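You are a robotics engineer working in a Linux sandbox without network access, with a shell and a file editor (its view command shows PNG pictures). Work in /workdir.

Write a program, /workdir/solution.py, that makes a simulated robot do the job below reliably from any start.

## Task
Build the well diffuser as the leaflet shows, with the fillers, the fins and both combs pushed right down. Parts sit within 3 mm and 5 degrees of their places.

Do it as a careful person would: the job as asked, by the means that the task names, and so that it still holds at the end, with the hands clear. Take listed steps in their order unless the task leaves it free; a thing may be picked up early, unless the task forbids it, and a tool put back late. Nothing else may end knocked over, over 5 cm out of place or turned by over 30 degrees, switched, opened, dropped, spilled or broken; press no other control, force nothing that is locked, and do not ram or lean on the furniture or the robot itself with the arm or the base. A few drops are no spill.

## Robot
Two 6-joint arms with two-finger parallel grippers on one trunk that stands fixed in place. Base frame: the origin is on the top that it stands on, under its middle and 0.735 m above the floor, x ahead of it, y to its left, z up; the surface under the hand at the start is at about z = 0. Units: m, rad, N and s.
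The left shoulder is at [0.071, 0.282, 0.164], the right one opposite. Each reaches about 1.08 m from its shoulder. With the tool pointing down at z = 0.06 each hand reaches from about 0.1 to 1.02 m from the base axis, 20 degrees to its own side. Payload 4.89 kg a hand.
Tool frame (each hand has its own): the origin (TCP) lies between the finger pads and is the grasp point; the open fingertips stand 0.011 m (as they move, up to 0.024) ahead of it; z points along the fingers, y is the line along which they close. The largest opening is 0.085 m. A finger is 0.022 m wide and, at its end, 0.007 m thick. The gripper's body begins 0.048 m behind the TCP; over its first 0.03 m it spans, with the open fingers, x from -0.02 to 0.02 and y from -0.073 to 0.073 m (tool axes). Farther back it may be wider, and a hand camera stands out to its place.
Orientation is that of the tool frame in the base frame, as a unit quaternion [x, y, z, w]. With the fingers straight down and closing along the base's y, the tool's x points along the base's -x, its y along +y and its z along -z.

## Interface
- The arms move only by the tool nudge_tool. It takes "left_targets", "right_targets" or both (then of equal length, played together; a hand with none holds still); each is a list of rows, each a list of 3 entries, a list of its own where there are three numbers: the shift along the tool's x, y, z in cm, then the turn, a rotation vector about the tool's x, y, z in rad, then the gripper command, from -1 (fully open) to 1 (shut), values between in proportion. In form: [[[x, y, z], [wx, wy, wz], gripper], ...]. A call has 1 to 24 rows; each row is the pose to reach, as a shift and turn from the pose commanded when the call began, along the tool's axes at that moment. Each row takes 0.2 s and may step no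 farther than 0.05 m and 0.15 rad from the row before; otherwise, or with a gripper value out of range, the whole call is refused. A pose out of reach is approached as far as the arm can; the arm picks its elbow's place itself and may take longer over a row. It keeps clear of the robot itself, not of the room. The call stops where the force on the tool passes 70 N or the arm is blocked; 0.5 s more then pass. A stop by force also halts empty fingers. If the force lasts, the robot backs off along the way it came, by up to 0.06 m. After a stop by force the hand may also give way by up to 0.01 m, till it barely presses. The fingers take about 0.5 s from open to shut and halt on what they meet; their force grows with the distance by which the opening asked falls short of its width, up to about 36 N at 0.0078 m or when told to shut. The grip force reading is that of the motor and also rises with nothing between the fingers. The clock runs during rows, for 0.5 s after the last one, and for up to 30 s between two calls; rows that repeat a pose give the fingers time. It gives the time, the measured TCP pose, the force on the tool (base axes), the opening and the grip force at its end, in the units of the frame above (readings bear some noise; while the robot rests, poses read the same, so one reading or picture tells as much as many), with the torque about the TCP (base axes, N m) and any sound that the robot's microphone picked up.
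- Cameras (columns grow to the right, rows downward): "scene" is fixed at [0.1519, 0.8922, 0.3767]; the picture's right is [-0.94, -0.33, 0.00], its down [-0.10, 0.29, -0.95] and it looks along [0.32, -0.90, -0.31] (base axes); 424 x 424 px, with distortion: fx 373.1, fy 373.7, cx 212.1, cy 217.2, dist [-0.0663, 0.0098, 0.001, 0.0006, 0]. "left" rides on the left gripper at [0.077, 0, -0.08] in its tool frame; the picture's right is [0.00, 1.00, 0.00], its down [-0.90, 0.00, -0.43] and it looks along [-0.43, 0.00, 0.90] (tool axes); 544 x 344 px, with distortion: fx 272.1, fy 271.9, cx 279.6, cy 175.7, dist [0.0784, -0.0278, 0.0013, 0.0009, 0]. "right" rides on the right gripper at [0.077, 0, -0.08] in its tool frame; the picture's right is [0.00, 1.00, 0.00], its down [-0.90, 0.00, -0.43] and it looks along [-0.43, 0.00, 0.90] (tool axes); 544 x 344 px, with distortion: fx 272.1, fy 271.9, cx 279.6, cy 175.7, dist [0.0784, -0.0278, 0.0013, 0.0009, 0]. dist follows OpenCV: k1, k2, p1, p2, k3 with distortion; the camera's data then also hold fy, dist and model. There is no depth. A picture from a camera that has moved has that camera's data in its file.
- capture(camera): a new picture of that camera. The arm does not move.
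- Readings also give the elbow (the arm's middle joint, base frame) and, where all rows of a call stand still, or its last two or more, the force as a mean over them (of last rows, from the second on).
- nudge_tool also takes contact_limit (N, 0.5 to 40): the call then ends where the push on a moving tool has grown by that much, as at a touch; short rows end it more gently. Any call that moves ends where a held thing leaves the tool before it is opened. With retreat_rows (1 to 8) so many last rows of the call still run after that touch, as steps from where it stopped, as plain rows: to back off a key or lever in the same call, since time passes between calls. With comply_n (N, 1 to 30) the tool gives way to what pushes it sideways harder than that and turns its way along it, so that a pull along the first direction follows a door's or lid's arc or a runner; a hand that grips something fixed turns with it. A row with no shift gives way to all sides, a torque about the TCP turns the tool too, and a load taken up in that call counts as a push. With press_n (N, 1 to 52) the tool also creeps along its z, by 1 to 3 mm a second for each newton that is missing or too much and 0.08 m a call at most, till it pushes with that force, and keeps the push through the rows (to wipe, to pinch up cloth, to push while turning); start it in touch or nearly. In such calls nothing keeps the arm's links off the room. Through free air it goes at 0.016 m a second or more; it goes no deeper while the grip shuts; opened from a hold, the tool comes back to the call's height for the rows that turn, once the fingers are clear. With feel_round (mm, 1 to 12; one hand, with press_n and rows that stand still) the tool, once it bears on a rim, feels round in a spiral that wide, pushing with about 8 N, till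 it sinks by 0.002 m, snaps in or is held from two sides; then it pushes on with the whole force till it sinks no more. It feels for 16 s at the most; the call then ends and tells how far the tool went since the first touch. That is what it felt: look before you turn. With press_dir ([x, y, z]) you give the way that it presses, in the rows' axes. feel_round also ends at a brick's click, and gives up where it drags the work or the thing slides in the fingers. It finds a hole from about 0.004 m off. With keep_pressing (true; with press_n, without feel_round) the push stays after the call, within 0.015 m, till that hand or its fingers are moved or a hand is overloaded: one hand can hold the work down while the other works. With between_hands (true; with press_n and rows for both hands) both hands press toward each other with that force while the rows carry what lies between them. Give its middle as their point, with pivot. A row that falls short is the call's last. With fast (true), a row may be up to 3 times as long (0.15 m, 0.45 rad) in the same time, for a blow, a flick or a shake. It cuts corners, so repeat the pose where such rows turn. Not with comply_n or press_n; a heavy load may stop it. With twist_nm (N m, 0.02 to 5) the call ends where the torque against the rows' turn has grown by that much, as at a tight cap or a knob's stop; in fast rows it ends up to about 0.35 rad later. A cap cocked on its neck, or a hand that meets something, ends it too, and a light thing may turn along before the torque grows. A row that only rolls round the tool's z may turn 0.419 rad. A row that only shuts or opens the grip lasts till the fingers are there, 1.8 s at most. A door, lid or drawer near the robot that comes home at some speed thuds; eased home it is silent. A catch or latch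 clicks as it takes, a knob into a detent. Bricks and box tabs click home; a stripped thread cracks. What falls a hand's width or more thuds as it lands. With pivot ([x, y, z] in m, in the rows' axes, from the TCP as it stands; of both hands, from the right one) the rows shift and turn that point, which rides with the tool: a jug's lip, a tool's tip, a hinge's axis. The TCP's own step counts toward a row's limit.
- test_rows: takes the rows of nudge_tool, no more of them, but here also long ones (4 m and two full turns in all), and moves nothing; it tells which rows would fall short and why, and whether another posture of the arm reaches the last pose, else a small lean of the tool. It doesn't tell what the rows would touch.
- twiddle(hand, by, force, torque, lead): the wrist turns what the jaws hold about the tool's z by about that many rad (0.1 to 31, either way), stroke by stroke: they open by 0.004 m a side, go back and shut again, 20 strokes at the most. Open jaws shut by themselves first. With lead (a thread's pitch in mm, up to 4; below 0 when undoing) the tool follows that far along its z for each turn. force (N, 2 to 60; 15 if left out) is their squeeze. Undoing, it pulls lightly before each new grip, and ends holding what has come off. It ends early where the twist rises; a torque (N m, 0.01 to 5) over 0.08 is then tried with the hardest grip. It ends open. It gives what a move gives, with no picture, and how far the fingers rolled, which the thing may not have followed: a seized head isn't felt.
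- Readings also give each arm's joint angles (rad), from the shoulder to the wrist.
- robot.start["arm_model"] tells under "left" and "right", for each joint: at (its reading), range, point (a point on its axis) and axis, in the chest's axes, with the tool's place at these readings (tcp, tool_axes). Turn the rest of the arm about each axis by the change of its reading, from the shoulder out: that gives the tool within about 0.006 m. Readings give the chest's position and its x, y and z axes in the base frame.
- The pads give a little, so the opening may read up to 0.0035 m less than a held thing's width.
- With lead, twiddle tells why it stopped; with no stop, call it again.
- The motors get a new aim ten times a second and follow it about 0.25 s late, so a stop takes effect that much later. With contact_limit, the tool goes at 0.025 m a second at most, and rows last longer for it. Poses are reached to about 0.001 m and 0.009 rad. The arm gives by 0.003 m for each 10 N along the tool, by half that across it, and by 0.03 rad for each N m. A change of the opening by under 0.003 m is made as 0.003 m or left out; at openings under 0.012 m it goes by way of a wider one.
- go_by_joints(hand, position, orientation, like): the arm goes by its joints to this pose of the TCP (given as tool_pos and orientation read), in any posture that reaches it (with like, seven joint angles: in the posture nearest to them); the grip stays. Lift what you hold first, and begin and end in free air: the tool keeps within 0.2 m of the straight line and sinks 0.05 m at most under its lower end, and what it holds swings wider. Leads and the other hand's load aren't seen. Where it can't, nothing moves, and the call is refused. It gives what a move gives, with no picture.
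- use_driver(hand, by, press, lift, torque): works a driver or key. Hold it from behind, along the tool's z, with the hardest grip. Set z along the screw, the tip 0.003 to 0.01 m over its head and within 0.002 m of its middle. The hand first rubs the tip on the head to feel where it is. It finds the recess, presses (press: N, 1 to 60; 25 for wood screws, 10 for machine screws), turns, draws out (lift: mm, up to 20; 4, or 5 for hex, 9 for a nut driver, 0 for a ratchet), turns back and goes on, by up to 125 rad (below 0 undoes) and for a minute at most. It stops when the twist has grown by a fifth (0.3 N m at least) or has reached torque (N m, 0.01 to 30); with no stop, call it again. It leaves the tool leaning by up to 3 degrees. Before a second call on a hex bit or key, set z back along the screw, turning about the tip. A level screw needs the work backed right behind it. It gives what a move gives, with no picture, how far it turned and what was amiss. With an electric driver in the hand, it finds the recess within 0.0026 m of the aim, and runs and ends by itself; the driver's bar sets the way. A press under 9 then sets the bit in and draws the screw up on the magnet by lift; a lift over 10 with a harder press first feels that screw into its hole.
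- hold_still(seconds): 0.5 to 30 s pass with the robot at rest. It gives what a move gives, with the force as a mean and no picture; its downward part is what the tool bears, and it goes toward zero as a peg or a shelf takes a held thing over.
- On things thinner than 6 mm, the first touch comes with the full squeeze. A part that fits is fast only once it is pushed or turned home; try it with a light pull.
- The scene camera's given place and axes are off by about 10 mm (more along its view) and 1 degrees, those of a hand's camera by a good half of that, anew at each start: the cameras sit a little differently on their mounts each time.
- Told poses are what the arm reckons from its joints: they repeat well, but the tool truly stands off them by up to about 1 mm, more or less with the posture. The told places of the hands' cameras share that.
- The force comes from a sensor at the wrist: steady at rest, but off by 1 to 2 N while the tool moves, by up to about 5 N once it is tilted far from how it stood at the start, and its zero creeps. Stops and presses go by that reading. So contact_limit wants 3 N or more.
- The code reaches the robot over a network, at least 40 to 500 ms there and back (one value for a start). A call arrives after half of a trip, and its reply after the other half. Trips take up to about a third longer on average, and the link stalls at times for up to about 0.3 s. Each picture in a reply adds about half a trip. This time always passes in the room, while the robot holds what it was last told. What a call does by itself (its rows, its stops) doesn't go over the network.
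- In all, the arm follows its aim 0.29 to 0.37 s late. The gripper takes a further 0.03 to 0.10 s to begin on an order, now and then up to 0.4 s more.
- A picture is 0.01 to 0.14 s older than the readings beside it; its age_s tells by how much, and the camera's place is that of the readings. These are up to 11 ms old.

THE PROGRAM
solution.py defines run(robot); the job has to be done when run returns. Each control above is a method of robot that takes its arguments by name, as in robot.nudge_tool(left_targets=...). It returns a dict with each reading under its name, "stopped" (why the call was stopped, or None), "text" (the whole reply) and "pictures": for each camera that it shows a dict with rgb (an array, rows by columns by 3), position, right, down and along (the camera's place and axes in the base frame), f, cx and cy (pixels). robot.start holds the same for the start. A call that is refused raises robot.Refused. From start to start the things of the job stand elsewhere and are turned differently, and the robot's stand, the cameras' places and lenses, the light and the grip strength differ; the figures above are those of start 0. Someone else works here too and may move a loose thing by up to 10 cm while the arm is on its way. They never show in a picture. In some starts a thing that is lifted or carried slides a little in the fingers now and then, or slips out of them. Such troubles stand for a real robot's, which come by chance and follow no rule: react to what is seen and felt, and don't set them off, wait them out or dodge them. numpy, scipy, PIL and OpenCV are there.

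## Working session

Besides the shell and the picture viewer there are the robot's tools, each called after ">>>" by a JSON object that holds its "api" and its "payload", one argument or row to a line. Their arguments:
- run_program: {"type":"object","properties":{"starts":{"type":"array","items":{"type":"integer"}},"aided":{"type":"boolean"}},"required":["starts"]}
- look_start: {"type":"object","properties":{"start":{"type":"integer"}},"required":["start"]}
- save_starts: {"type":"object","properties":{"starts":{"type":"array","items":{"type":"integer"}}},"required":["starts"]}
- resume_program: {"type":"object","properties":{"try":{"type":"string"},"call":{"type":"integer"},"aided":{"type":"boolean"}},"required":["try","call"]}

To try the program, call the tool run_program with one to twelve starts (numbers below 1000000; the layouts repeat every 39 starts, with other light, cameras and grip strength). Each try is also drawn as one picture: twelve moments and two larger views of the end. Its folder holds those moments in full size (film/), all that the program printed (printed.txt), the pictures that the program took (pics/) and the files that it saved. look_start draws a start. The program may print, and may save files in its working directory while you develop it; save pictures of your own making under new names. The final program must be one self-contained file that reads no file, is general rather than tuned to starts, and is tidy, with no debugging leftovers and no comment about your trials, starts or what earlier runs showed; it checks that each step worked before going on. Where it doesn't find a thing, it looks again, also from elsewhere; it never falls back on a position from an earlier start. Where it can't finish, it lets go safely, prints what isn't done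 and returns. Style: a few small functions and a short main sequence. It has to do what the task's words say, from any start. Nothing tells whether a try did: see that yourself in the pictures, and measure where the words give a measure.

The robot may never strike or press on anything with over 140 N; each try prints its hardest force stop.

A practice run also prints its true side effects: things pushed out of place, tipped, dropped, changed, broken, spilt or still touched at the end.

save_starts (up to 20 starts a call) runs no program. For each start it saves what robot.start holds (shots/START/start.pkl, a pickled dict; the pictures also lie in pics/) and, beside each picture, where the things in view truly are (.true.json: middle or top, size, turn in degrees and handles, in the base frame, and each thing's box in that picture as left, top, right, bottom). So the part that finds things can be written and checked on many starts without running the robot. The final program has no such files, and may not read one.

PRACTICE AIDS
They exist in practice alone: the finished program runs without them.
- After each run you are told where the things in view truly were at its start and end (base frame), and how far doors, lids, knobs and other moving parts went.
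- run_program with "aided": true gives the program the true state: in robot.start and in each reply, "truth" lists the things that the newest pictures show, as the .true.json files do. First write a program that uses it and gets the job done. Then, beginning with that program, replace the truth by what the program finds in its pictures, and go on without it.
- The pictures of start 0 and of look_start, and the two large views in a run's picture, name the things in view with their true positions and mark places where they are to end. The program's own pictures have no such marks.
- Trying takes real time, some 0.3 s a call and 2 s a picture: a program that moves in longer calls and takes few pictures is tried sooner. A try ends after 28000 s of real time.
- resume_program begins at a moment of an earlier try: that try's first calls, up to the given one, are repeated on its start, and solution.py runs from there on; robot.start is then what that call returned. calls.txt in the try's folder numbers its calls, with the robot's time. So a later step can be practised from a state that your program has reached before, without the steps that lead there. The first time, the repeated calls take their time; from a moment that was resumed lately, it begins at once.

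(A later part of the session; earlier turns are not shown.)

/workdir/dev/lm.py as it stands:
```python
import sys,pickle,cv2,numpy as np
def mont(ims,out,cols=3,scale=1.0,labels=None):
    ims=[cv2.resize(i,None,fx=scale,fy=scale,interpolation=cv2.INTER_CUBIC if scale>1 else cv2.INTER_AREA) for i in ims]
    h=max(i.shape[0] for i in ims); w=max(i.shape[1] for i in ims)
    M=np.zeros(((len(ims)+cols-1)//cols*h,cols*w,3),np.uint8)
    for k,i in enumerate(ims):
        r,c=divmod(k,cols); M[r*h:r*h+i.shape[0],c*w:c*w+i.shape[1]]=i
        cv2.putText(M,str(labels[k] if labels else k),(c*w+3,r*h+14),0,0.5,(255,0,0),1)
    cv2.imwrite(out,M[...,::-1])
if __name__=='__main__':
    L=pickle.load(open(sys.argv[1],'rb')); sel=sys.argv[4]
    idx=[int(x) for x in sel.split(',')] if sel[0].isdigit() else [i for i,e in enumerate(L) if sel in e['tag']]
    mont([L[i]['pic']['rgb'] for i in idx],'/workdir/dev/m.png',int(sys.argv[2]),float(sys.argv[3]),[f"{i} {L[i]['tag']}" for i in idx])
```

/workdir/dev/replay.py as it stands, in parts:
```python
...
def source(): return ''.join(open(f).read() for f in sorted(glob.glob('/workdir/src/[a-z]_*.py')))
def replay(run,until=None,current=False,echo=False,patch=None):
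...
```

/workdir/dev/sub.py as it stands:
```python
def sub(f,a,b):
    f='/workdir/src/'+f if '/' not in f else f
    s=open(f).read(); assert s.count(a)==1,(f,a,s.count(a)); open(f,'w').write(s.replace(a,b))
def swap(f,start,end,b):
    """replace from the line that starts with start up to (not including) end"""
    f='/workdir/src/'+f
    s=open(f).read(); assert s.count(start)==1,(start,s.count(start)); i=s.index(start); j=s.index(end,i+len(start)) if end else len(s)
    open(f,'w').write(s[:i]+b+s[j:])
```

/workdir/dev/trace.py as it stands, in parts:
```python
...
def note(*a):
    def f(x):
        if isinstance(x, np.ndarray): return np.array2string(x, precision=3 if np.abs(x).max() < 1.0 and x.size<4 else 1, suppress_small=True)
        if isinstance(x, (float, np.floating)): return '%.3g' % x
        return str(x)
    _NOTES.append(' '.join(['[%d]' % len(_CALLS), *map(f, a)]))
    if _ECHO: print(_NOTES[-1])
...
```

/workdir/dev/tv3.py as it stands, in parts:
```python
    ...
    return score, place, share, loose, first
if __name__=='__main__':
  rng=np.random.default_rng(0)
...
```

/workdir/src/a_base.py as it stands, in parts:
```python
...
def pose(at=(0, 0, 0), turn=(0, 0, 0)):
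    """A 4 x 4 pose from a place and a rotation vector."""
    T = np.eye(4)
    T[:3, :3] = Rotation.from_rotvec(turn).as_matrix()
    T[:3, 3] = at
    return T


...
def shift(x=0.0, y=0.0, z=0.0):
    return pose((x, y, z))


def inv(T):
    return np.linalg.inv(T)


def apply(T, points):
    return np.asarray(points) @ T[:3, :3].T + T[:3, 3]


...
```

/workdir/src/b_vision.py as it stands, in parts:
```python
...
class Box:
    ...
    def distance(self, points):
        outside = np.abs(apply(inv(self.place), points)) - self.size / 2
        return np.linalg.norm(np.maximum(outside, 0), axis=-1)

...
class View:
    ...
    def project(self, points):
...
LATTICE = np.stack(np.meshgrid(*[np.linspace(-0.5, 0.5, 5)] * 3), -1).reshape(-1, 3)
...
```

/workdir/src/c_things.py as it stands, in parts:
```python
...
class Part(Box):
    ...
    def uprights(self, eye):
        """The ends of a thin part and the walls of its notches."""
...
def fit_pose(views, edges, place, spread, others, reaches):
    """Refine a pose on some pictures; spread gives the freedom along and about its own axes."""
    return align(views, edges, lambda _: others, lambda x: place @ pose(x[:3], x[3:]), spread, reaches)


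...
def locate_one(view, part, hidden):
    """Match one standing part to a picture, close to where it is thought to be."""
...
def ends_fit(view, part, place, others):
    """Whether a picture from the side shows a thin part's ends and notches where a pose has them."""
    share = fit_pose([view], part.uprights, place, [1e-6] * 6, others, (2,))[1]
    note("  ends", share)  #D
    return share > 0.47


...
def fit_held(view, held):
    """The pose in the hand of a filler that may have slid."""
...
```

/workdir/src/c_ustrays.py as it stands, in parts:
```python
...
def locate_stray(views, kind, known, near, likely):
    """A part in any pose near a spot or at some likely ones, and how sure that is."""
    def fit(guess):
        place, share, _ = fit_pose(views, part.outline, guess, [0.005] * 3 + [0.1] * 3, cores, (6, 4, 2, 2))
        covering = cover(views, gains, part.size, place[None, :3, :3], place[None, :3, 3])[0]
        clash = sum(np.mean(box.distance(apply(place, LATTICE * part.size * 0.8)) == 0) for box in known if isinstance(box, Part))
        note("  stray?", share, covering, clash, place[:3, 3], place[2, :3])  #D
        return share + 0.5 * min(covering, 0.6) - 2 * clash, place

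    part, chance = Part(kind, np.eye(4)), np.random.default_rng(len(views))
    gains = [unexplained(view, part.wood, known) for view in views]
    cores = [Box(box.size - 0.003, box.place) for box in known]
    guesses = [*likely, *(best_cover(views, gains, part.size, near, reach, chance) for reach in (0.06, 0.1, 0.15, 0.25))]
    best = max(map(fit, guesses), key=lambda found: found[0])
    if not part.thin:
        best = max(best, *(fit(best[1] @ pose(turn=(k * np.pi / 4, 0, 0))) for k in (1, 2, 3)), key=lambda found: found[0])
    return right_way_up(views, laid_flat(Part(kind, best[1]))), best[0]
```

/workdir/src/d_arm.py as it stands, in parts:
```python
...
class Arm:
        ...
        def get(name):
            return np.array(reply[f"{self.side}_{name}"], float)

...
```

```bash
cd /workdir; cat src/c_things.py src/d_arm.py
```

```text
# ---------------------------------------------------------------- the board

BOARD = Box((0.276, 0.152, 0.018), shift(z=0.009))
BOARD_TOP = 0.018
PITCH = 0.034
GROOVE_WIDTH, GROOVE_LENGTH, GROOVE_FLOOR = 0.0048, 0.131, 0.008
GROOVES = (np.arange(8) - 3.5) * PITCH
HALF_TURN = np.radians(np.arange(0, 180, 4.0))


def groove_edges(x):
    found = []
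    for side in (-1, 1):
        wall, end = x + side * GROOVE_WIDTH / 2, side * GROOVE_LENGTH / 2
        found.append(edge((wall, -0.062, BOARD_TOP), (wall, 0.062, BOARD_TOP), (side, 0, 0), 0.008))
        found.append(edge((x - 0.002, end, BOARD_TOP), (x + 0.002, end, BOARD_TOP), (0, side, 0), 0.0013))
    return np.vstack(found)


def assembly_model(fitted):
    """The edges of the board with some parts in it as seen from an eye, and what may hide them when it lies at a pose."""
    plates = [part for part in fitted if part.thin]
    grooves = [groove_edges(x) for x in GROOVES if not any(abs(part.place[0, 3] - x) < 0.001 for part in plates)]
    cores = [Box(part.size - 0.0005, part.place) for part in fitted] + dowels(np.eye(4))

    def edges(eye):
        found = [BOARD.edges(eye), *grooves]
        for part in plates:
            samples = part.edges(eye)
            found.append(samples[~part.in_notch(apply(inv(part.place), samples[:, :3]))])
        found = np.vstack(found)
        return found[found[:, 2] > BOARD_TOP - 1e-6]

    return edges, lambda place: [box.moved(place) for box in cores]


def dowels(board):
    return [Box((0.009, 0.009, 0.013), board @ shift(well * PITCH, y, 0.0255))
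            for well in (-3, -1, 0, 1, 3) for y in (-0.03, 0.03)]


def blobs(view, mask, height, least):
    """Middle and radius, on a level plane, of the patches of a mask that are big enough."""
    labels, _ = ndimage.label(mask)
    for k, window in enumerate(ndimage.find_objects(labels)):
        if np.sum(labels[window] == k + 1) > 30:
            rows, columns = window
            ends = np.array([view.ground((c, r), height) for c in (columns.start, columns.stop) for r in (rows.start, rows.stop)])
            radius = np.linalg.norm(ends - ends.mean(0), axis=1).max()
            if least < radius < 0.5:
                yield ends.mean(0), radius


def evidence(view, kind, hidden=()):
    return np.where(view.covered([*view.fingers, *hidden]), 0.5, view.wood(kind)).astype(np.float32)


def calibrate(views, board, fitted):
    """Where the camera really sits on the hand, and the board, from several views of the board."""
    mount = views[-1].mount

    def unpack(x):
        for view in views:
            view.mount = mount @ pose(x[3:6], x[6:])
        return board @ flat(x[0], x[1], 0, x[2])

    spread = [0.02, 0.02, 0.05] + [0.005, 0.005, 0.03] + [0.005] * 3
    return align(views, *assembly_model(fitted), unpack, spread, (10, 7, 4, 2, 2))


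def fit_board(view, guess, fitted, hidden, spread, reaches):
    """The best fit of the board's edges from a guess, or from a little beside it; gives the share that fits and the pose."""
    edges, cores = assembly_model(fitted)
    fits = []
    for x, y in ((0, 0), (-0.004, 0), (0.004, 0), (0, -0.003), (0, 0.003)):
        place, share, _ = align([view], edges, lambda place: [*cores(place), *hidden],
                                lambda change: guess @ shift(x, y) @ pose(change[:3], change[3:]), spread, reaches)
        fits.append((share, place))
        if share > 0.78:
            break
    return max(fits, key=lambda fit: fit[0])


# ---------------------------------------------------------------- the parts

KINDS = {  # size (long side first, then the gripped one), wood, height of the middle as laid out
    "low filler": ((0.1, 0.029, 0.024), "yellow", 0.012),
    "middling filler": ((0.1, 0.029, 0.036), "red", 0.018),
    "high filler": ((0.1, 0.029, 0.048), "walnut", 0.024),
    "fin": ((0.13, 0.004, 0.074), "ply", 0.045),
    "comb": ((0.266, 0.006, 0.064), "walnut", 0.040),
}
ROWS = {"fin": (8, 0.028, (0.08, 0.23, 0.026)), "comb": (2, 0.036, (0.16, 0.064, 0.026))}  # count, spacing, stand


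class Part(Box):
    def __init__(self, kind, place):
        super().__init__(KINDS[kind][0], place)
        self.kind, self.wood, self.thin = kind, KINDS[kind][1], kind in ROWS

    def moved(self, T):
        return Part(self.kind, T @ self.place)

    def showing(self):
        """The box and the colour that tell it from above; fins stand so close that only their tops do."""
        if self.kind == "fin":
            return Box((*self.size[:2], 0), self.place @ shift(z=self.size[2] / 2)), "ply top"
        return self, self.wood

    def in_notch(self, points):
        """Which of some points, given in its own frame, lie where the wood is cut away."""
        x, z = points[..., 0], points[..., 2]
        if self.kind == "fin":
            return (np.abs(np.abs(x) - 0.054) < 0.0045) & (z > 0.005)
        if self.kind == "comb":
            return (np.abs(x % PITCH - PITCH / 2) < 0.0035) & (z < 0)
        return np.zeros(x.shape, bool)

    def cuts(self):
        """Points in its notches or holes, in its own frame."""
        if self.kind == "fin":
            return np.array([(x, 0, z) for x in (-0.054, 0.054) for z in (0.012, 0.022, 0.032)])
        if self.kind == "comb":
            return np.array([(x, 0, z) for x in GROOVES for z in (-0.008, -0.02)])
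        return np.array([(x, 0, -self.size[2] / 2) for x in (-0.03, 0.03)])

    def outline(self, eye):
        """Samples of all its outer edges, in its own frame."""
        samples = Box(self.size, np.eye(4)).edges(eye)
        return samples[~self.in_notch(samples[:, :3])]

    def own_edges(self, eye):
        """The edges that show well, in its own frame: of a thin part those along its top and, from the side, its uprights."""
        if not self.thin:
            return self.outline(eye)
        x, y, z = self.size / 2
        runs = [(-0.048, 0.048), (-x, -0.0594), (0.0594, x)] if self.kind == "fin" else [(-x, x)]
        sides = [edge((a, s * y, z), (b, s * y, z), spacing=0.003) for a, b in runs for s in (-1, 1)]
        return np.vstack(sides + [self.uprights(eye)] * int(abs(eye[1]) > 0.025))

    def uprights(self, eye):
        """The ends of a thin part and the walls of its notches."""
        x, y, z = self.size / 2
        face = np.sign(eye[1]) * y
        if self.kind == "fin":
            walls = [(notch + wall, face, 0.008, 0.031) for notch in (-0.054, 0.054) for wall in (-0.0034, 0.0034)]
        else:
            walls = [(slot + wall, face, -0.026, -0.002) for slot in GROOVES for wall in (-0.0024, 0.0024)]
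        ends = [(s * x, -face if s * eye[0] > x else face, -z, z) for s in (-1, 1)]
        return np.vstack([edge((at, aside, low), (at, aside, high), spacing=0.003) for at, aside, low, high in walls + ends])


def fit_pose(views, edges, place, spread, others, reaches):
    """Refine a pose on some pictures; spread gives the freedom along and about its own axes."""
    return align(views, edges, lambda _: others, lambda x: place @ pose(x[:3], x[3:]), spread, reaches)


LEVEL = (0.01, 0.01, 1e-6, 1e-6, 1e-6, 0.1)


def standing(kind, count):
    """One filler, or a row of fins or combs, as laid out about the origin."""
    spacing = ROWS[kind][1] if kind in ROWS else 0
    return [Part(kind, shift(0, (k - (count - 1) / 2) * spacing, KINDS[kind][2])) for k in range(count)]


def locate_parts(view, parts, near, reach, yaws, hidden):
    """Match a group of standing parts, given about the origin, to a picture near some place."""
    mask, boxes = evidence(view, parts[0].showing()[1], hidden), [part.showing()[0] for part in parts]
    score, place = locate(view, mask, boxes, near, reach, yaws, 0.002)
    yaws = yaw_of(place) + np.radians(np.arange(-4, 4.1, 1))
    return locate(view, mask, boxes, place[:2, 3], 0.006, yaws, 0.001)


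def sightings(view, kind, count, hidden):
    """Scored guesses at where a kind of part stands in a picture."""
    parts = standing(kind, count)
    mask = view.wood(parts[0].wood) & ~view.covered([*view.fingers, *hidden])
    mask = ndimage.binary_closing(ndimage.binary_opening(mask, iterations=2 - parts[0].thin), iterations=3)
    length = parts[0].size[0]
    for near, radius in blobs(view, mask, KINDS[kind][2], 0.25 * length):
        yield locate_parts(view, parts, near, max(radius - 0.4 * length, 0.03) + 0.03 * parts[0].thin, HALF_TURN, hidden)


def locate_one(view, part, hidden):
    """Match one standing part to a picture, close to where it is thought to be."""
    alone = part.moved(inv(flat(*part.place[:2, 3], 0, yaw_of(part.place))))
    box, wood = alone.showing()
    yaws = yaw_of(part.place) + np.radians(np.arange(-6, 6.1, 0.5 if part.thin else 2))
    reach, rim = {"fin": (0.012, 0.005), "comb": (0.016, 0.005)}.get(part.kind, (0.025, 0.008))
    score, place = locate(view, evidence(view, wood, hidden), [box], part.place[:2, 3], reach, yaws, 0.0008, rim)
    return score, place @ alone.place


def best_shift(view, part, samples, alongs, ups=(0,), pitches=(0,), stiffness=2):
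    """Of many shifts and turns of a part in its own plane, the one that puts these edges where the picture has some."""
    light = np.log(view.light + 0.04)
    light[view.covered(view.fingers)] = np.nan
    pixels = view.project(apply(part.place, samples[:, :3]))
    along = view.project(apply(part.place, samples[:, :3] + 1e-3 * samples[:, 3:6])) - pixels
    across = 1.2 * along[:, ::-1] * (1, -1) / np.linalg.norm(along, axis=1, keepdims=True)
    moves = np.array([(x, 0, z) for x in alongs for z in ups])
    best = -np.inf, part.place
    for pitch in pitches:
        turned = pose(turn=(0, pitch, 0))
        pixels = view.project(apply(part.place, apply(turned, samples[:, :3]) + moves[:, None]))
        step = np.nan_to_num(sample(light, pixels + across, np.nan) - sample(light, pixels - across, np.nan))
        contrast = 1 - 1 / (1 + np.linalg.norm(step, axis=2) / 0.4)
        scores = contrast.mean(1) - np.abs(moves) @ (stiffness, 0, 5) - 0.3 * abs(pitch)
        if scores.max() > best[0]:
            best = scores.max(), part.place @ shift(*moves[scores.argmax()]) @ turned
    return best[1]


def ends_fit(view, part, place, others):
    """Whether a picture from the side shows a thin part's ends and notches where a pose has them."""
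    share = fit_pose([view], part.uprights, place, [1e-6] * 6, others, (2,))[1]
    note("  ends", share)  #D
    return share > 0.47


def fit_standing(above, beside, part, hidden, others):
    """The pose of a loose part from close by, or None if it is not about where it was."""
    score, place = locate_one(above, part, hidden)
    if part.thin:
        place = place @ shift(-(inv(part.place) @ place)[0, 3])
        samples = part.uprights(apply(inv(place), beside.eye))
        samples = samples[~np.any([box.hides(beside.eye, apply(place, samples[:, :3])) for box in others], 0)]
        place = best_shift(beside, Part(part.kind, place), samples, np.arange(-0.03, 0.03, 0.0004), stiffness=1)
    views, reaches = ([above, beside], (3, 2, 2)) if part.thin else ([above], (6, 4, 2, 2))
    place, share, loose = fit_pose(views, part.own_edges, place, LEVEL, others, reaches)
    note("part", part.kind, score, share, loose[[0, 1, 5]] * 1e3, (inv(part.place) @ place)[:2, 3] * 1e3, yaw_of(inv(part.place) @ place) * 1e3)  #D
    good = share > 0.55 and loose[0] < 0.002 and (ends_fit(beside, part, place, others) if part.thin else score > 0.5)
    return place if good else None


def seated(above, beside, part, others):
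    """Whether two pictures show a thin part level in its place; a fin may lean in its groove."""
    aside = (inv(part.place) @ locate_one(above, part, [])[1])[1, 3]
    foot = shift(z=-part.size[2] / 2)
    leaning = part.place @ foot @ pose(turn=(-aside / part.size[2], 0, 0)) @ inv(foot)
    place = fit_pose([above, beside], part.own_edges, leaning, (0.005, 0.002, 0.003, 0.03, 0.03, 0.01), others, (3, 2, 2))[0]
    ends = apply(inv(part.place) @ place, [(s * part.size[0] / 2, 0, 0) for s in (-1, 1)])
    note("  seated", ends.mean(0)[0] * 1e3, ends[:, 2] * 1e3)  #D
    return abs(ends[:, 0].mean()) < 0.003 and np.abs(ends[:, 2]).max() < 0.03 * part.size[0] and ends_fit(beside, part, place, others)


def fit_held(view, held):
    """The pose in the hand of a filler that may have slid."""
    part = held.moved(view.tool)
    place = best_shift(view, part, part.outline(apply(inv(part.place), view.eye)), np.arange(-0.008, 0.008, 0.0006),
                       np.arange(-0.009, 0.003, 0.0006), np.arange(-0.15, 0.151, 0.01))
    place, share, _ = fit_pose([view], part.outline, place, (0.002, 0.0002, 0.002, 1e-6, 0.02, 1e-6), [], (2, 2, 2))
    note("held", share, "change", (inv(part.place) @ place)[:3, 3] * 1e3, turn_of(inv(part.place) @ place)[1] * 1e3)  #D
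    return Part(held.kind, inv(view.tool) @ place)


def home(kind, x=0.0, y=0.0):
    """A part's pose in the board's frame."""
    foot = GROOVE_FLOOR if kind == "fin" else BOARD_TOP
    return flat(x, y, foot + KINDS[kind][0][2] / 2, 0 if kind == "comb" else np.pi / 2)


LEAFLET = [(kind, home(kind, side * well * PITCH)) for kind, well in (("low filler", 3), ("middling filler", 1)) for side in (-1, 1)]
LEAFLET += [("high filler", home("high filler"))]
LEAFLET += [("fin", home("fin", x)) for x in GROOVES]
LEAFLET += [("comb", home("comb", y=side * 0.054)) for side in (-1, 1)]


# ---------------------------------------------------------------- one arm

WRIST_OFFSET = 0.134
TRAVEL_HEIGHT = 0.2
HIGH = 0.42
GIVE = 0.00042  # how far the aim runs ahead of the hand for each newton of a push


class Stuck(Exception):
    """The job cannot go on."""


class Dropped(Exception):
    """A part has left the fingers of the arm that is given."""


class Arm:
    def __init__(self, robot, side):
        self.robot, self.side = robot, side
        self.base = np.array(robot.start["arm_model"][side]["point"][0][:2])
        self.out = np.sign(self.base[1])
        self.mount, self.calibrated = CAMERA_MOUNT, False
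        self.opening = FULL_OPENING
        self.bias = np.zeros(3)
        self.parked = None
        self.holding = None  # the opening on the part in the hand
        self.read(robot.start)
        self.aim = self.tool  # the pose last commanded, from which rows count

    def read(self, reply):
        def get(name):
            return np.array(reply[f"{self.side}_{name}"], float)

        self.tool = pose(get("tool_pos") + self.bias, Rotation.from_quat(get("orientation")).as_rotvec())
        self.force, self.width = get("ft_force"), float(get("grip_width"))
        self.stopped = reply["stopped"] or "out of reach" in reply.get("text", "")
        if self.stopped:
            self.aim = self.tool
        if self.holding and (self.width < self.holding - 0.002 or "left the tool" in reply["text"]):
            self.holding = None
            raise Dropped(self)

    def look(self):
        view = View(self.robot.capture(camera=self.side)["pictures"][self.side], self.mount, self.width)
        self.bias += 0.5 * (view.tool[:3, 3] - self.tool[:3, 3])
        self.tool = view.tool
        return view

    def rows(self, poses):
        grip = float(np.clip(1 - 2 * self.opening / FULL_OPENING, -1, 1))
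        rows, last = [], np.zeros(3)
        for T in poses:
            step = inv(self.aim) @ T
            turn = turn_of(step)
            if np.linalg.norm(turn - last) > np.pi:
                turn *= 1 - 2 * np.pi / np.linalg.norm(turn)
            rows.append([(100 * step[:3, 3]).tolist(), turn.tolist(), grip])
            last = turn
        return {f"{self.side}_targets": rows}

    def move(self, *goals, pace=0.04, **options):
        """Go straight through some poses; False if the arm was stopped or fell short."""
        poses, last = [], self.aim
        for goal in goals:
            step = inv(last) @ goal
            n = int(max(np.linalg.norm(step[:3, 3]) / pace, np.linalg.norm(turn_of(step)) / 0.13)) + 1
            poses += [between(last, goal, (k + 1) / n) for k in range(n)]
            last = goal
        self.parked = None
        while poses:
            turns = [np.linalg.norm(turn_of(inv(self.aim) @ T)) for T in poses[:24]]
            n = next((k for k, turn in enumerate(turns) if turn > 2.5), len(turns))
            rows, self.aim, poses = self.rows(poses[:n]), poses[n - 1], poses[n:]
            self.read(self.robot.nudge_tool(**rows, **options))
            miss = inv(self.tool) @ self.aim
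            if self.stopped or np.linalg.norm(miss[:3, 3]) > 0.015 or np.linalg.norm(turn_of(miss)) > 0.05:
                if "contact_limit" not in options: note("move ended", self.stopped, miss[:3, 3] * 1e3)  #D
                return False
        return True

    def settle(self, goal, via=()):
        """Go to a pose in free air, and correct the landing as far as the arm's steps allow; False if it fell short."""
        if not self.move(*via, goal, pace=0.01):
            return False
        for _ in range(3):
            slip, turn = (self.tool - goal)[:3, 3], turn_of(self.tool @ inv(goal))
            slip, turn = slip * (np.abs(slip) > 0.00065), turn * (np.abs(turn) > 0.0055)
            if not slip.any() and not turn.any():
                break
            aim = pose(turn=0.6 * turn) @ self.aim
            aim[:3, 3] = self.aim[:3, 3] + 0.6 * slip
            self.aim = aim
            self.move(goal)
        return True

    def push(self, force, **options):
        """Press straight down with some force, then ease off."""
        down = -self.aim[2, :3]
        self.read(self.robot.nudge_tool(**self.rows([self.aim] * 6), press_n=force, press_dir=down.tolist(), **options))
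        reached, felt = self.tool, np.clip(self.force[2], 0, force)
        self.aim = raised(reached, -GIVE * felt)
        self.move(raised(reached, -0.001))
        note("  push", felt, "->", self.force, (self.tool - reached)[:3, 3] * 1e3)  #D

    def fingers(self, opening, **options):
        self.opening, self.holding = opening, None
        self.move(self.aim, **options)

    def grip(self, width):
        """Shut the fingers; whether they hold something of that width."""
        self.fingers(0)
        note("gripped", self.width)  #D
        if -0.002 < self.width - width < 0.0015:
            self.holding = self.width
        return self.holding is not None

    def heading(self, T):
        """Direction of the arm's plane with the tool at T."""
        wrist = apply(T, (0, 0, -0.242))[:2] - self.base
        return np.arctan2(wrist[1], wrist[0]) + self.out * np.arcsin(min(WRIST_OFFSET / np.linalg.norm(wrist), 1))

    def facing(self, heading, ahead, height):
        """The upright tool pose that has the arm's plane in that direction."""
        at = apply(flat(*self.base, 0, heading), (ahead, -self.out * WRIST_OFFSET, height))
        return hand_down(at, heading)

    def shoulder(self, heading):
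        """Where the shoulder's housing hangs, low over the bench."""
        return apply(flat(*self.base, 0, heading), (0, -self.out * 0.138, 0))[:2]

    def route(self, goal, height, start=None):
        """Waypoints up to a height, over and round the arm's own foot, and down to the goal."""
        start = self.aim if start is None else start
        ends = [lifted(T, height) for T in (start, goal)]
        yaws = [self.heading(T) + wrap(yaw_of(T) - self.heading(T)) for T in (start, goal)]
        tilts = [flat(0, 0, 0, -yaw_of(T)) @ T for T in ends]
        a, b = (complex(*(T[:2, 3] - self.base)) for T in ends)
        way = []
        for s in np.linspace(0, 1, min(int(max(abs(b - a) / 0.12, abs(yaws[1] - yaws[0]) / 0.5)), 5) + 2):
            spot = (1 - s) * a + s * b
            if abs(np.angle(b) - np.angle(a)) > 1.5:
                spot = abs(spot) * np.exp(1j * ((1 - s) * np.angle(a) + s * np.angle(b)))
            if 0 < s < 1:
                spot *= max(1, 0.32 / abs(spot))
            T = flat(0, 0, 0, (1 - s) * yaws[0] + s * yaws[1]) @ between(*tilts, s)
            T[:3, 3] = *(self.base + (spot.real, spot.imag)), (1 - s) * ends[0][2, 3] + s * ends[1][2, 3]
            way.append(T)
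        return way + [goal]

    def reaches(self, way):
        try:
            return "every row is in reach" in self.robot.test_rows(**self.rows(way[-24:]))["text"]
        except self.robot.Refused:
            return False


def backed_off(T, distance):
    return T @ shift(z=-distance)


def raised(T, height):
    return shift(z=height) @ T


def past_wall(T):
    """How far the hand or the wrist goes past the line that keeps them off the wall behind the bench."""
    return max(0, *(x + 0.12 * abs(y) - 0.63 for x, y, _ in apply(T, [(0, 0, 0), (0, 0, -0.242)])))


def lifted(T, height):
    """A pose drawn back to some height, or raised to it where the wall is behind it."""
    rise = max(height - T[2, 3], 0)
    back = backed_off(T, rise / max(-T[2, 2], 0.7))
    return raised(T, rise) if past_wall(back) else back


def round_about(low, high):
    """A way up and down between two poses, a little to all sides of them, for testing reach with a margin."""
    sides = 0.006 * np.array([(1, 0), (0, 1), (-1, 0), (0, -1)])
    return [shift(x, y) @ T for k, (x, y) in enumerate(sides) for T in (low, high)[::(-1) ** k]]


def aimed(at, distance, yaw, pitch):
    """The tool pose whose camera has a point in the free upper part of its picture."""
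    T = hand_down((0, 0, 0), yaw, pitch)
    T[:3, 3] = np.array(at) - apply(T @ CAMERA_MOUNT, distance * np.array([0, -0.14, 0.99]))
    return T


def fingertip(opening):
    """How far the fingertips stand ahead of the tool's origin."""
    return 0.0238 - 2.2 * (opening - 0.01) ** 2


def hand_boxes(width):
    """The room that the hand takes up while it shuts on something, in the tool's frame."""
    boxes = [Box((0.08, 0.08, 0.2), shift(z=-0.16)), Box((0.04, max(0.135, 0.075 + width), 0.04), shift(z=-0.068)),
             Box((0.05, 0.06, 0.04), shift(0.08, 0, -0.09))]
    for breadth, thickness, start, end in ((0.022, 0.013, 0, 0.02), (0.024, 0.021, 0.02, 0.038), (0.038, 0.038, 0.038, 0.075)):
        boxes += [Box((breadth, thickness, end - start), shift(0, side * (width + thickness) / 2, fingertip(width) - (start + end) / 2))
                  for side in (-1, 1)]
    return boxes
```

```bash
cd /workdir/dev; cat replay.py resume.py build.sh inject.py; ls ../runs/035_start23 ../runs/035_start23/pics | head -40; ls ../runs/035_start23/pics | tail -40
```

```text
"""replay(run, source=None): feed a run's recorded replies to the program; returns its namespace and bench"""
import pickle,glob,numpy as np,sys,os
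from lm import mont
np.set_printoptions(precision=2,suppress=True,linewidth=200)
class End(BaseException): pass
def rundir(run): return sorted(glob.glob(f'/workdir/runs/*{run}'))[-1] if run else sorted(glob.glob('/workdir/runs/*'))[-1]
def calls(run):
    st,C=pickle.load(open(rundir(run)+'/calls.pkl','rb'))
    for l in open(rundir(run)+'/notes.txt'):
        if 'INJECTED' in l: r=C[int(l[1:l.index(']')])-1][2]; r['stopped']=r['text']='the held thing left the tool'
    return st,C
def source(): return ''.join(open(f).read() for f in sorted(glob.glob('/workdir/src/[a-z]_*.py')))
def replay(run,until=None,current=False,echo=False,patch=None):
    st,C=calls(run); ns={}
    src=source() if current else open(rundir(run)+'/solution.py').read().split('import pickle as _pk')[0].split('# practice only')[0]
    exec(compile(src,'sol','exec'),ns)
    class R:
        start=st; i=0
        class Refused(Exception): pass
        def __getattr__(s,name):
            def call(**kw):
                if R.i>=(until or len(C)): raise End()
                n,k,r=C[R.i]; R.i+=1
                if n!=name: print('diverged at',R.i,n,name); raise End()
                if isinstance(r,tuple): raise R.Refused(r[1])
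                return r
            return call
    ns['note']=(lambda *a:print(f'[{R.i}]',*a)) if echo else (lambda *a:None)
    ns['R']=R; ns['leans']=ns['true_stray']=ns['truth']=lambda *a:None; ns['_CALLS']=[(0,0,{'text':''})]
    V=ns['View'].__init__
    def init(s,p,*a): V(s,p,*a); s.rgb=p['rgb']; s.call=R.i; ns['views'][R.i]=s
    ns['views']={}; ns['View'].__init__=init
    B=ns['Bench'].__init__
    def binit(s,*a): B(s,*a); ns['bench']=s
    ns['Bench'].__init__=binit
    if patch: patch(ns)
    try: ns['run'](R())
    except End as e:
        tb=sys.exc_info()[2]; ns['frames']={}
        while tb: ns['frames'][tb.tb_frame.f_code.co_name]=dict(tb.tb_frame.f_locals); tb=tb.tb_next
    return ns
def tests(run,a,b):
    for i,(n,kw,r) in enumerate(calls(run)[1],1):
        if a<=i<=b:
            s=list(kw)[0][:1]
            if n=='test_rows': print(i,s,len(list(kw.values())[0]),r['text'][27:170] if isinstance(r,dict) else r)
            elif n=='nudge_tool': print(i,s,'move',r[list(kw)[0][:-8]+'_tool_pos'],r['stopped'] or '')
def pics(run,idx,cols=3,scale=1):
    C=calls(run)[1]; P=[(i,list(C[i-1][2]['pictures'].values())[0]['rgb']) for i in idx if C[i-1][0]=='capture']
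    mont([p for _,p in P],'/workdir/dev/m.png',cols,scale,[i for i,_ in P])
"""resume.py run call extra.py : build solution.py whose resumed(robot) gives the bench as it was at that call"""
import sys,subprocess
from replay import *
run,call,extra=sys.argv[1],int(sys.argv[2]),sys.argv[3]
ns=replay(run,until=call); b=ns['bench']
def pack(x):
    if isinstance(x,np.ndarray): return f'np.array({x.tolist()})'
    if isinstance(x,ns['Part']): return f'Part({x.kind!r},{pack(x.place)})'
    if isinstance(x,ns['Box']): return f'Box({pack(x.size)},{pack(x.place)})'
    if isinstance(x,(list,tuple)): return '['+','.join(map(pack,x))+']'
    if isinstance(x,dict): return '{'+','.join(f'{k!r}:{pack(v)}' for k,v in x.items())+'}'
    if isinstance(x,np.generic): return repr(x.item())
    return repr(x)
st=calls(run)[0]
src='\n\ndef resumed(robot):\n    start=robot.start; robot.start=dict(start,arm_model=%s)\n    bench=Bench(robot)\n'%pack({s:{'point':[list(st['arm_model'][s]['point'][0])]} for s in ('left','right')})
src+='    bench.__dict__.update(%s)\n'%pack({k:v for k,v in b.__dict__.items() if k!='arms'})
for i,a in enumerate(b.arms): src+='    bench.arms[%d].__dict__.update(%s)\n'%(i,pack({k:v for k,v in a.__dict__.items() if k!='robot'}))
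src+='    return bench\n'
open('/tmp/extra.py','w').write(src+open(extra).read())
subprocess.run(['/workdir/dev/build.sh','/tmp/extra.py'])
#!/bin/bash
# build.sh [extra.py] : development build with notes and recording;  build.sh final : clean build
cd /workdir
if [ "$1" = final ]; then cat src/[a-z]_*.py | grep -v '#D$' > solution.py
else cat src/[a-z]_*.py $1 dev/trace.py > solution.py; fi
python3 -m py_compile solution.py && wc -l solution.py


# practice only: let go of parts in mid air to rehearse the recovery
_ODDS = {0.029: 0.15, 0.004: 0.6, 0.006: 0.9}
_ROWS = (1, 22)
_rng = None
_grip, _rows = Arm.grip, Arm.move
def _grip2(self, width):
    global _rng
    _rng = _rng or np.random.default_rng(int(abs(self.robot.start["left_tool_pos"][0]) * 1e4) + _SEED)
    ok = _grip(self, width)
    again = getattr(Arm, "_just", False)
    self._left = _rng.integers(*_ROWS) if ok and not again and _rng.random() < _ODDS.get(round(width, 3), 0) else None
    return ok
Arm.grip = _grip2
_install = install
def install(*a):
    Arm._just = False; _install(*a)
_init = Arm.__init__
def _init2(self, robot, side):
    class R:
        start, Refused = robot.start, robot.Refused
        def __getattr__(s, n): return getattr(robot, n)
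        def nudge_tool(s, **kw):
            key = side + "_targets"; rows = kw[key]
            if self.holding and getattr(self, "_left", None) is not None and "press_n" not in kw:
                if self._left >= len(rows): self._left -= len(rows)
                else:
                    j, g = self._left, 1 - 2 * (self.width + 0.01) / FULL_OPENING; self._left = None; Arm._just = True
                    rows = rows + [rows[-1]] * 3
                    r = robot.nudge_tool(**{key: (rows[:j] + [[x[0], x[1], g] for x in rows[j:j + 3]])[:24]})
                    self.opening = (1 - g) / 2 * FULL_OPENING
                    note("INJECTED at row", j, "of", len(rows) - 3)
                    return dict(r, stopped="the held thing left the tool", text="the held thing left the tool")
            return robot.nudge_tool(**kw)
    _init(self, R(), side)
Arm.__init__ = _init2
_SEED = 0
../runs/035_start23:
calls.pkl
calls.txt
film
film.png
notes.txt
pics
printed.txt
solution.py

../runs/035_start23/pics:
000_left.json
000_left.png
000_right.json
000_right.png
000_scene.json
000_scene.png
006_left.json
006_left.png
009_left.json
009_left.png
013_left.json
013_left.png
017_left.json
017_left.png
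021_left.json
021_left.png
025_left.json
025_left.png
033_right.json
033_right.png
036_right.json
036_right.png
040_right.json
040_right.png
044_right.json
044_right.png
048_right.json
048_right.png
052_right.json
652_left.json
652_left.png
655_left.json
655_left.png
658_left.json
658_left.png
662_left.json
662_left.png
665_left.json
665_left.png
668_left.json
668_left.png
671_left.json
671_left.png
675_left.json
675_left.png
678_left.json
678_left.png
681_left.json
681_left.png
684_left.json
684_left.png
688_left.json
688_left.png
691_left.json
691_left.png
694_left.json
694_left.png
697_left.json
697_left.png
700_left.json
700_left.png
703_left.json
703_left.png
707_left.json
707_left.png
710_left.json
710_left.png
714_left.json
714_left.png
```

```bash
cd /workdir/dev; cat > t30.py <<'E'
from replay import *
import cv2
ns=replay('035_start23',until=580)
b=ns['bench']; V=ns['views']
print(sorted(V)[-8:])
ks=[k for k in sorted(V) if k>=535]
ims=[]
Part=ns['Part']
side=ns['frames'].get('put',{}).get('side')
print(ns['frames'].keys())
home=ns['frames']['install']['home']
part=Part('comb',b.board@home)
for k in ks:
    v=V[k]; im=cv2.resize(v.rgb,None,fx=1.6,fy=1.6,interpolation=cv2.INTER_CUBIC)
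    if k>566:
        s=part.uprights(ns['apply'](ns['inv'](part.place),v.eye))
        for p in v.project(ns['apply'](part.place,s[:,:3])): cv2.circle(im,(int((p[0]+.5)*1.6),int((p[1]+.5)*1.6)),1,(0,255,0),-1)
    ims.append(im)
mont(ims,'m.png',2,1,ks)
E
python3 t30.py
```

```text
[523, 535, 538, 551, 556, 567, 570, 575]
dict_keys(['replay', 'run', 'install', 'find_stray', 'views_round', 'travel', 'way_to', 'reaches', 'call'])
```

View /workdir/dev/m.png

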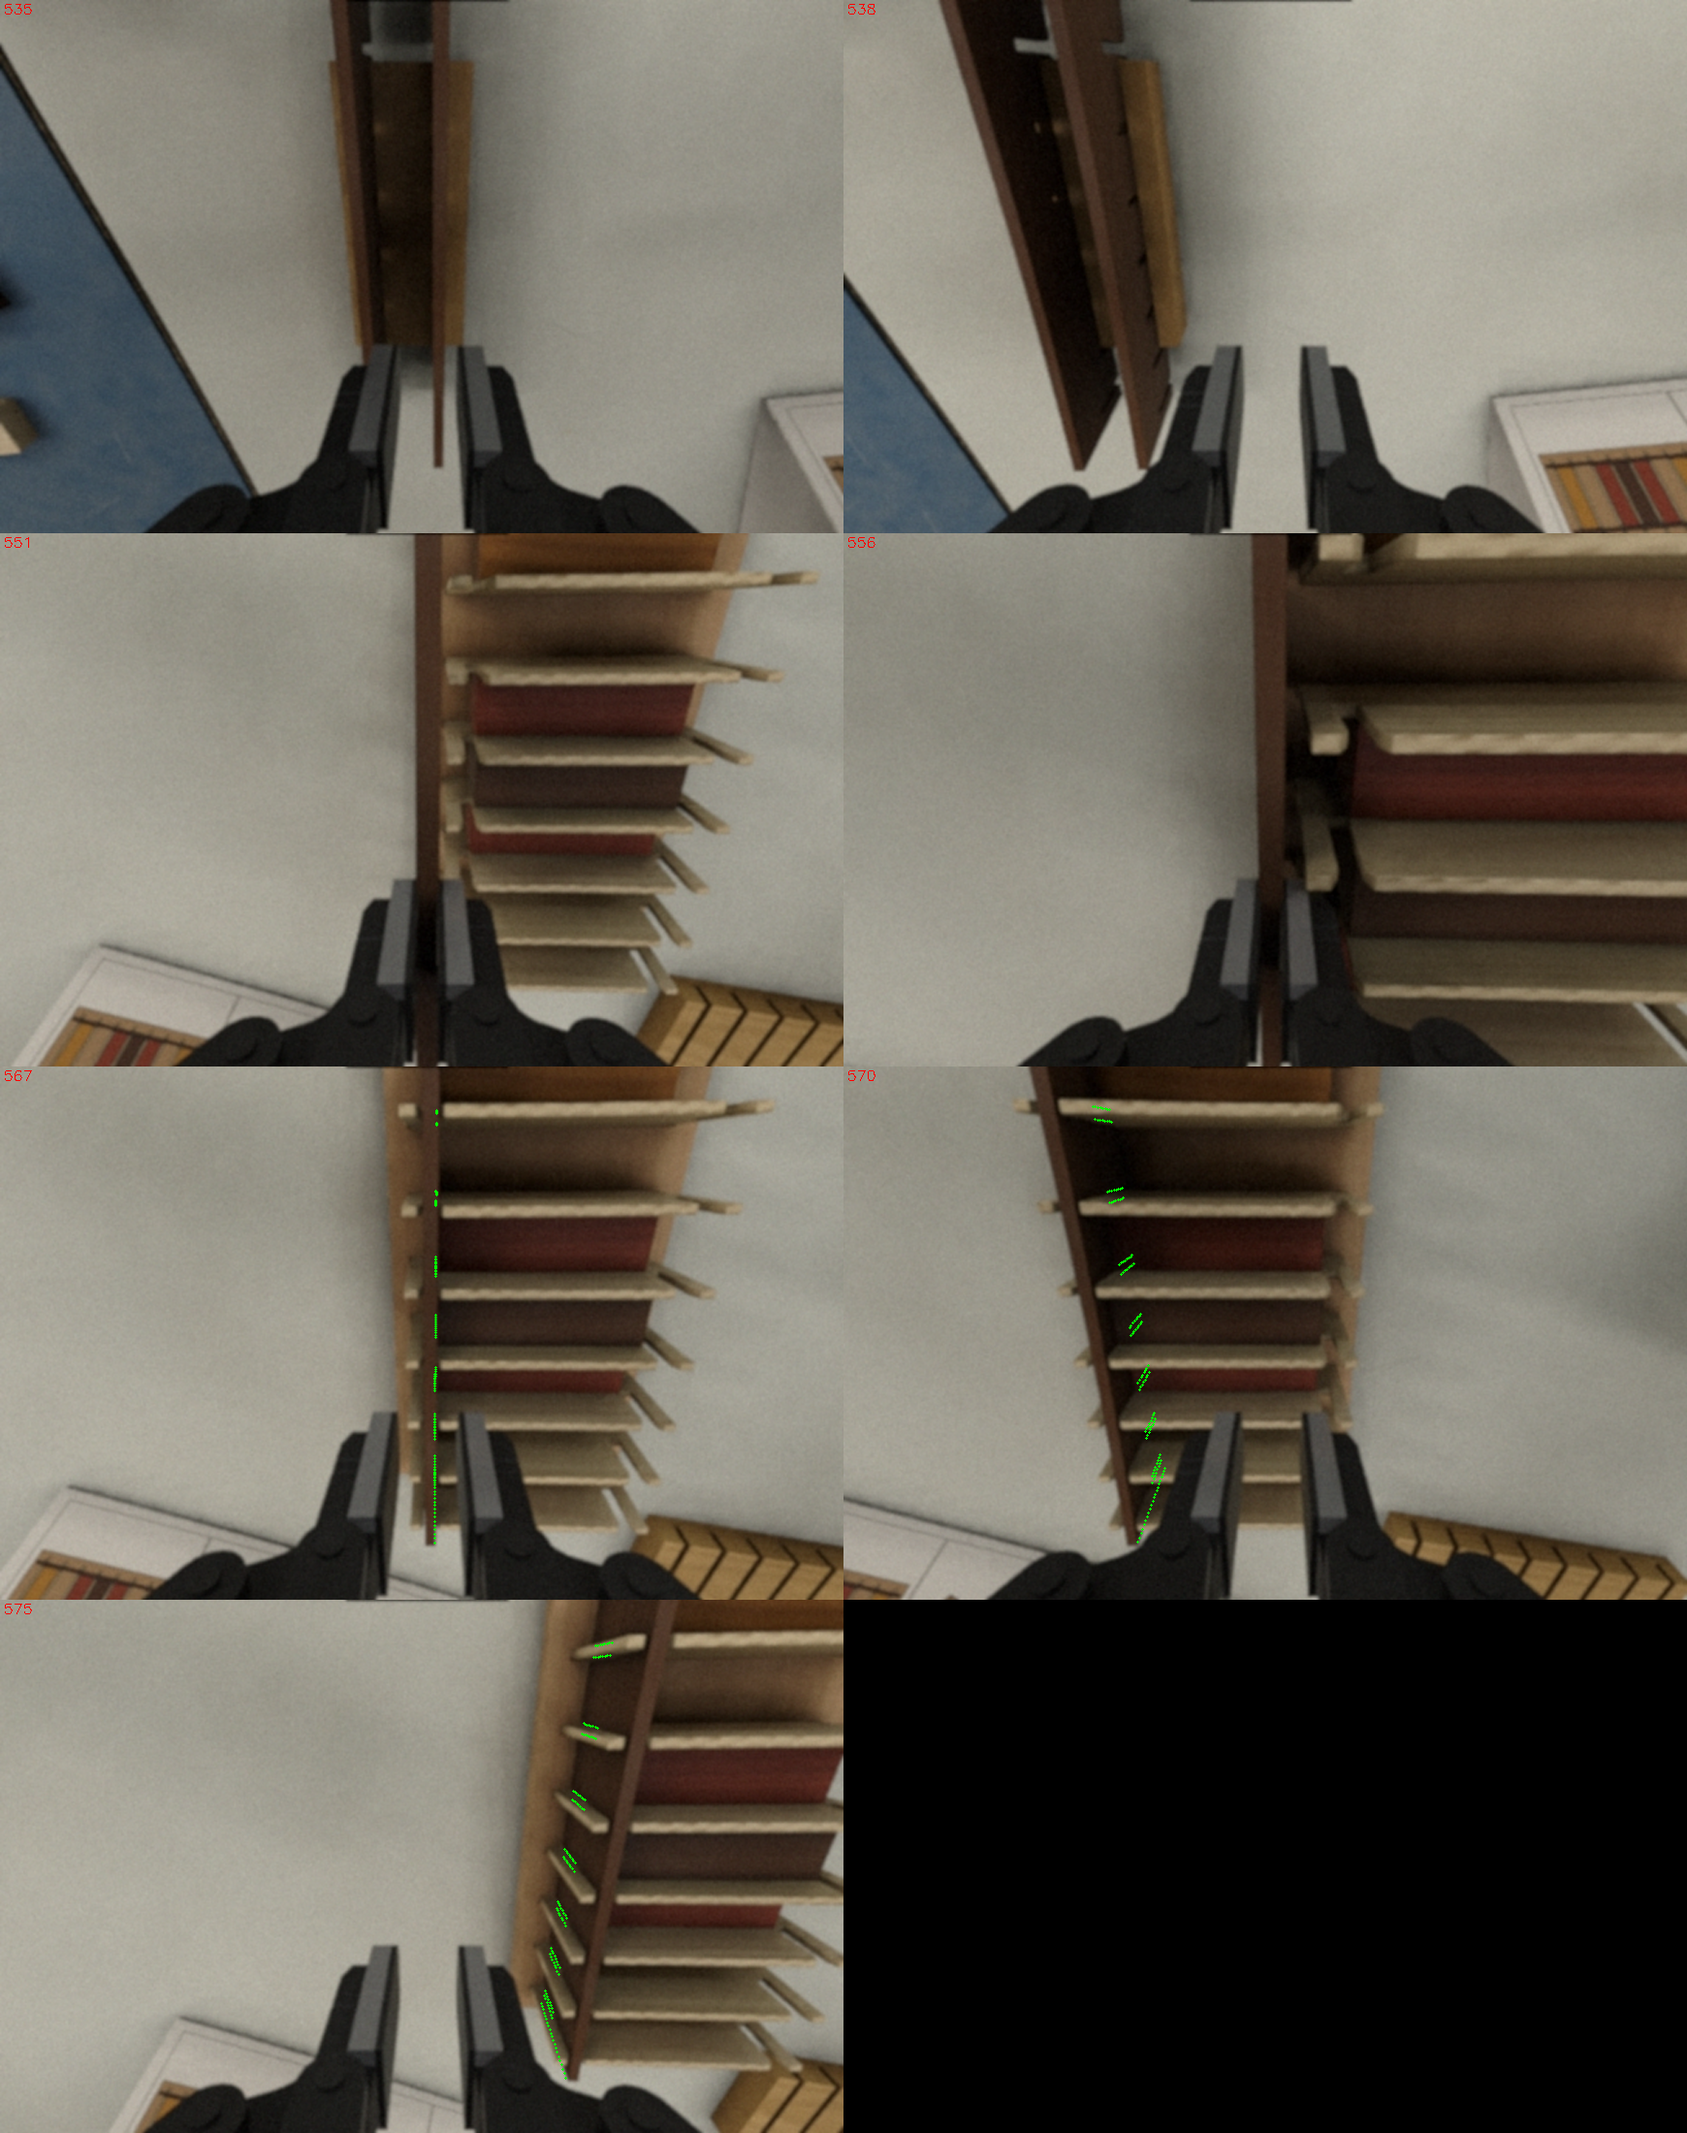

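```bash
cd /workdir/dev; cat sub.py; grep -h -A1 "seated" ../runs/03[45]*/notes.txt | tail -0; python3 - <<'E'
import glob,re
import numpy as np
P=[];S=[]
for f in sorted(glob.glob('/workdir/runs/03[45]*/notes.txt')):
    kind=None;last=None
    for l in open(f):
        w=l.split()
        if len(w)>2 and w[1]=='==': kind=w[2]
        if len(w)>2 and w[1]=='ends' and kind=='comb': (P if last=='part' else S).append(float(w[2]))
        if len(w)>1: last=w[1]
print(np.sort(P)); print(np.sort(S))
E
```

```text
def sub(f,a,b):
    f='/workdir/src/'+f if '/' not in f else f
    s=open(f).read(); assert s.count(a)==1,(f,a,s.count(a)); open(f,'w').write(s.replace(a,b))
def swap(f,start,end,b):
    """replace from the line that starts with start up to (not including) end"""
    f='/workdir/src/'+f
    s=open(f).read(); assert s.count(start)==1,(start,s.count(start)); i=s.index(start); j=s.index(end,i+len(start)) if end else len(s)
    open(f,'w').write(s[:i]+b+s[j:])
[0.492 0.571 0.623 0.655 0.659 0.662 0.688 0.688 0.694 0.696 0.701 0.701
 0.706 0.714 0.727 0.74  0.74  0.743 0.753 0.753 0.753 0.759 0.762 0.766
 0.766 0.766 0.776 0.779 0.779 0.779 0.792 0.805]
[0.0702 0.359  0.4    0.525  0.636  0.656  0.691  0.7    0.744  0.769
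 0.769  0.769  0.769  0.795  0.821  0.897  0.897  0.925  0.952  0.952
 0.967  1.     1.     1.     1.     1.     1.     1.     1.     1.
 1.     1.     1.     1.     1.    ]
```

```bash
cd /workdir/dev; python3 - <<'E'
from sub import *
swap('c_things.py','def seated(','def fit_held(','''def seated(above, beside, part, others):
    """Whether two pictures show a thin part level in its place; a fin may lean in its groove."""
    score, top = locate_one(above, part, [])
    foot = shift(z=-part.size[2] / 2)
    leaning = part.place @ foot @ pose(turn=(-(inv(part.place) @ top)[1, 3] / part.size[2], 0, 0)) @ inv(foot)
    place, share, _ = fit_pose([above, beside], part.own_edges, leaning, (0.005, 0.002, 0.003, 0.03, 0.03, 0.01), others, (3, 2, 2))
    ends = apply(inv(part.place) @ place, [(s * part.size[0] / 2, 0, 0) for s in (-1, 1)])
    note("  seated", ends.mean(0)[0] * 1e3, ends[:, 2] * 1e3, part.kind, score, share)  #D
    if np.abs(ends[:, 2]).max() > 0.03 * part.size[0]:
        return False
    if part.kind == "comb":  # the fins hide its slots, but also fix it lengthwise
        return score > 0.3 and share > 0.5
    return abs(ends[:, 0].mean()) < 0.003 and ends_fit(beside, part, place, others)


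''')
sub('c_ustrays.py','''        clash = sum(np.mean(box.distance(apply(place, LATTICE * part.size * 0.8)) == 0) for box in known if isinstance(box, Part))
''','''        clash = sum(np.mean(box.distance(apply(place, LATTICE * part.size * 0.8)) == 0) for box in rigid)
''')
sub('c_ustrays.py','''    guesses = [*likely''','''    rigid = [box for box in known if isinstance(box, Part) and {box.kind, kind} != {"fin", "comb"}]  # those two interlock
    guesses = [*likely''')
E
cat > t31.py <<'E'
import sys,io,contextlib
from replay import *
import multiprocessing as mp
def one(run):
    out=[]
    cur={}; exec(compile(source(),'cur','exec'),cur)
    def patch(ns):
        old=ns['seated']
        def seated(above,beside,part,others):
            if part.kind=='comb':
                cur['note']=lambda *a:out.append(a)
                cur['seated'](above,beside,part,others)
                # wrong place: other side of the board or 8 mm aside
                p=cur['Part']('comb',part.place@cur['shift'](y=0.03)); cur['note']=lambda *a:out.append(('wrong',)+a)
                cur['seated'](above,beside,p,others)
            return old(above,beside,part,others)
        ns['seated']=seated
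    replay(run,patch=patch)
    return run,out
if __name__=='__main__':
    runs=[r.split('/')[-1] for r in sorted(glob.glob('/workdir/runs/035*'))][:10]
    with mp.Pool(2) as p:
        for run,out in p.imap(one,runs):
            for o in out: print(run,*o)
E
time python3 t31.py
```

```text
Still running in the background as job /tmp/bash_jobs.1000/8ee85a937a63 (pid 7957).
```

```bash
cat /tmp/bash_jobs.1000/8ee85a937a63/stdout; top -bn1 | head -15
```

```text
top - 04:21:55 up  5:18,  0 users,  load average: 5.04, 4.63, 3.23
Tasks: 85 total, 5 running, 80 sleep, 0 d-sleep, 0 stopped, 0 zombie
%Cpu(s):  0.3 us, 77.3 sy,  0.0 ni,  0.1 id, 12.1 wa,  0.0 hi,  2.0 si,  8.2 st 
MiB Mem :   3984.7 total,     84.4 free,   3900.3 used,     49.0 buff/cache     
MiB Swap:      0.0 total,      0.0 free,      0.0 used.     84.4 avail Mem 

  PID USER      PR  NI    VIRT    RES    SHR S  %CPU  %MEM     TIME+ COMMAND
   51 root      20   0       0      0      0 R 100.0   0.0  13:57.85 kswapd0
 7964 agent     20   0 2366708   1.8g    652 R 200.0  45.4   4:03.79 python3.13
 7963 agent     20   0 2525608   1.9g   1608 R 146.0  49.3   5:04.15 python3.13
  441 root      20   0   30932  22224   2540 R  86.5   0.5   3:33.37 python3.13
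 8054 agent     20   0    8484   3160    904 R  46.9   0.1   0:01.03 top
  353 root       0 -20       0      0      0 I  30.6   0.0   0:37.52 kworker/1+
 7987 root      20   0       0      0      0 I   3.6   0.0   0:01.00 kworker/0+
   15 root      20   0       0      0      0 I   1.8   0.0   0:05.27 rcu_preem+
```

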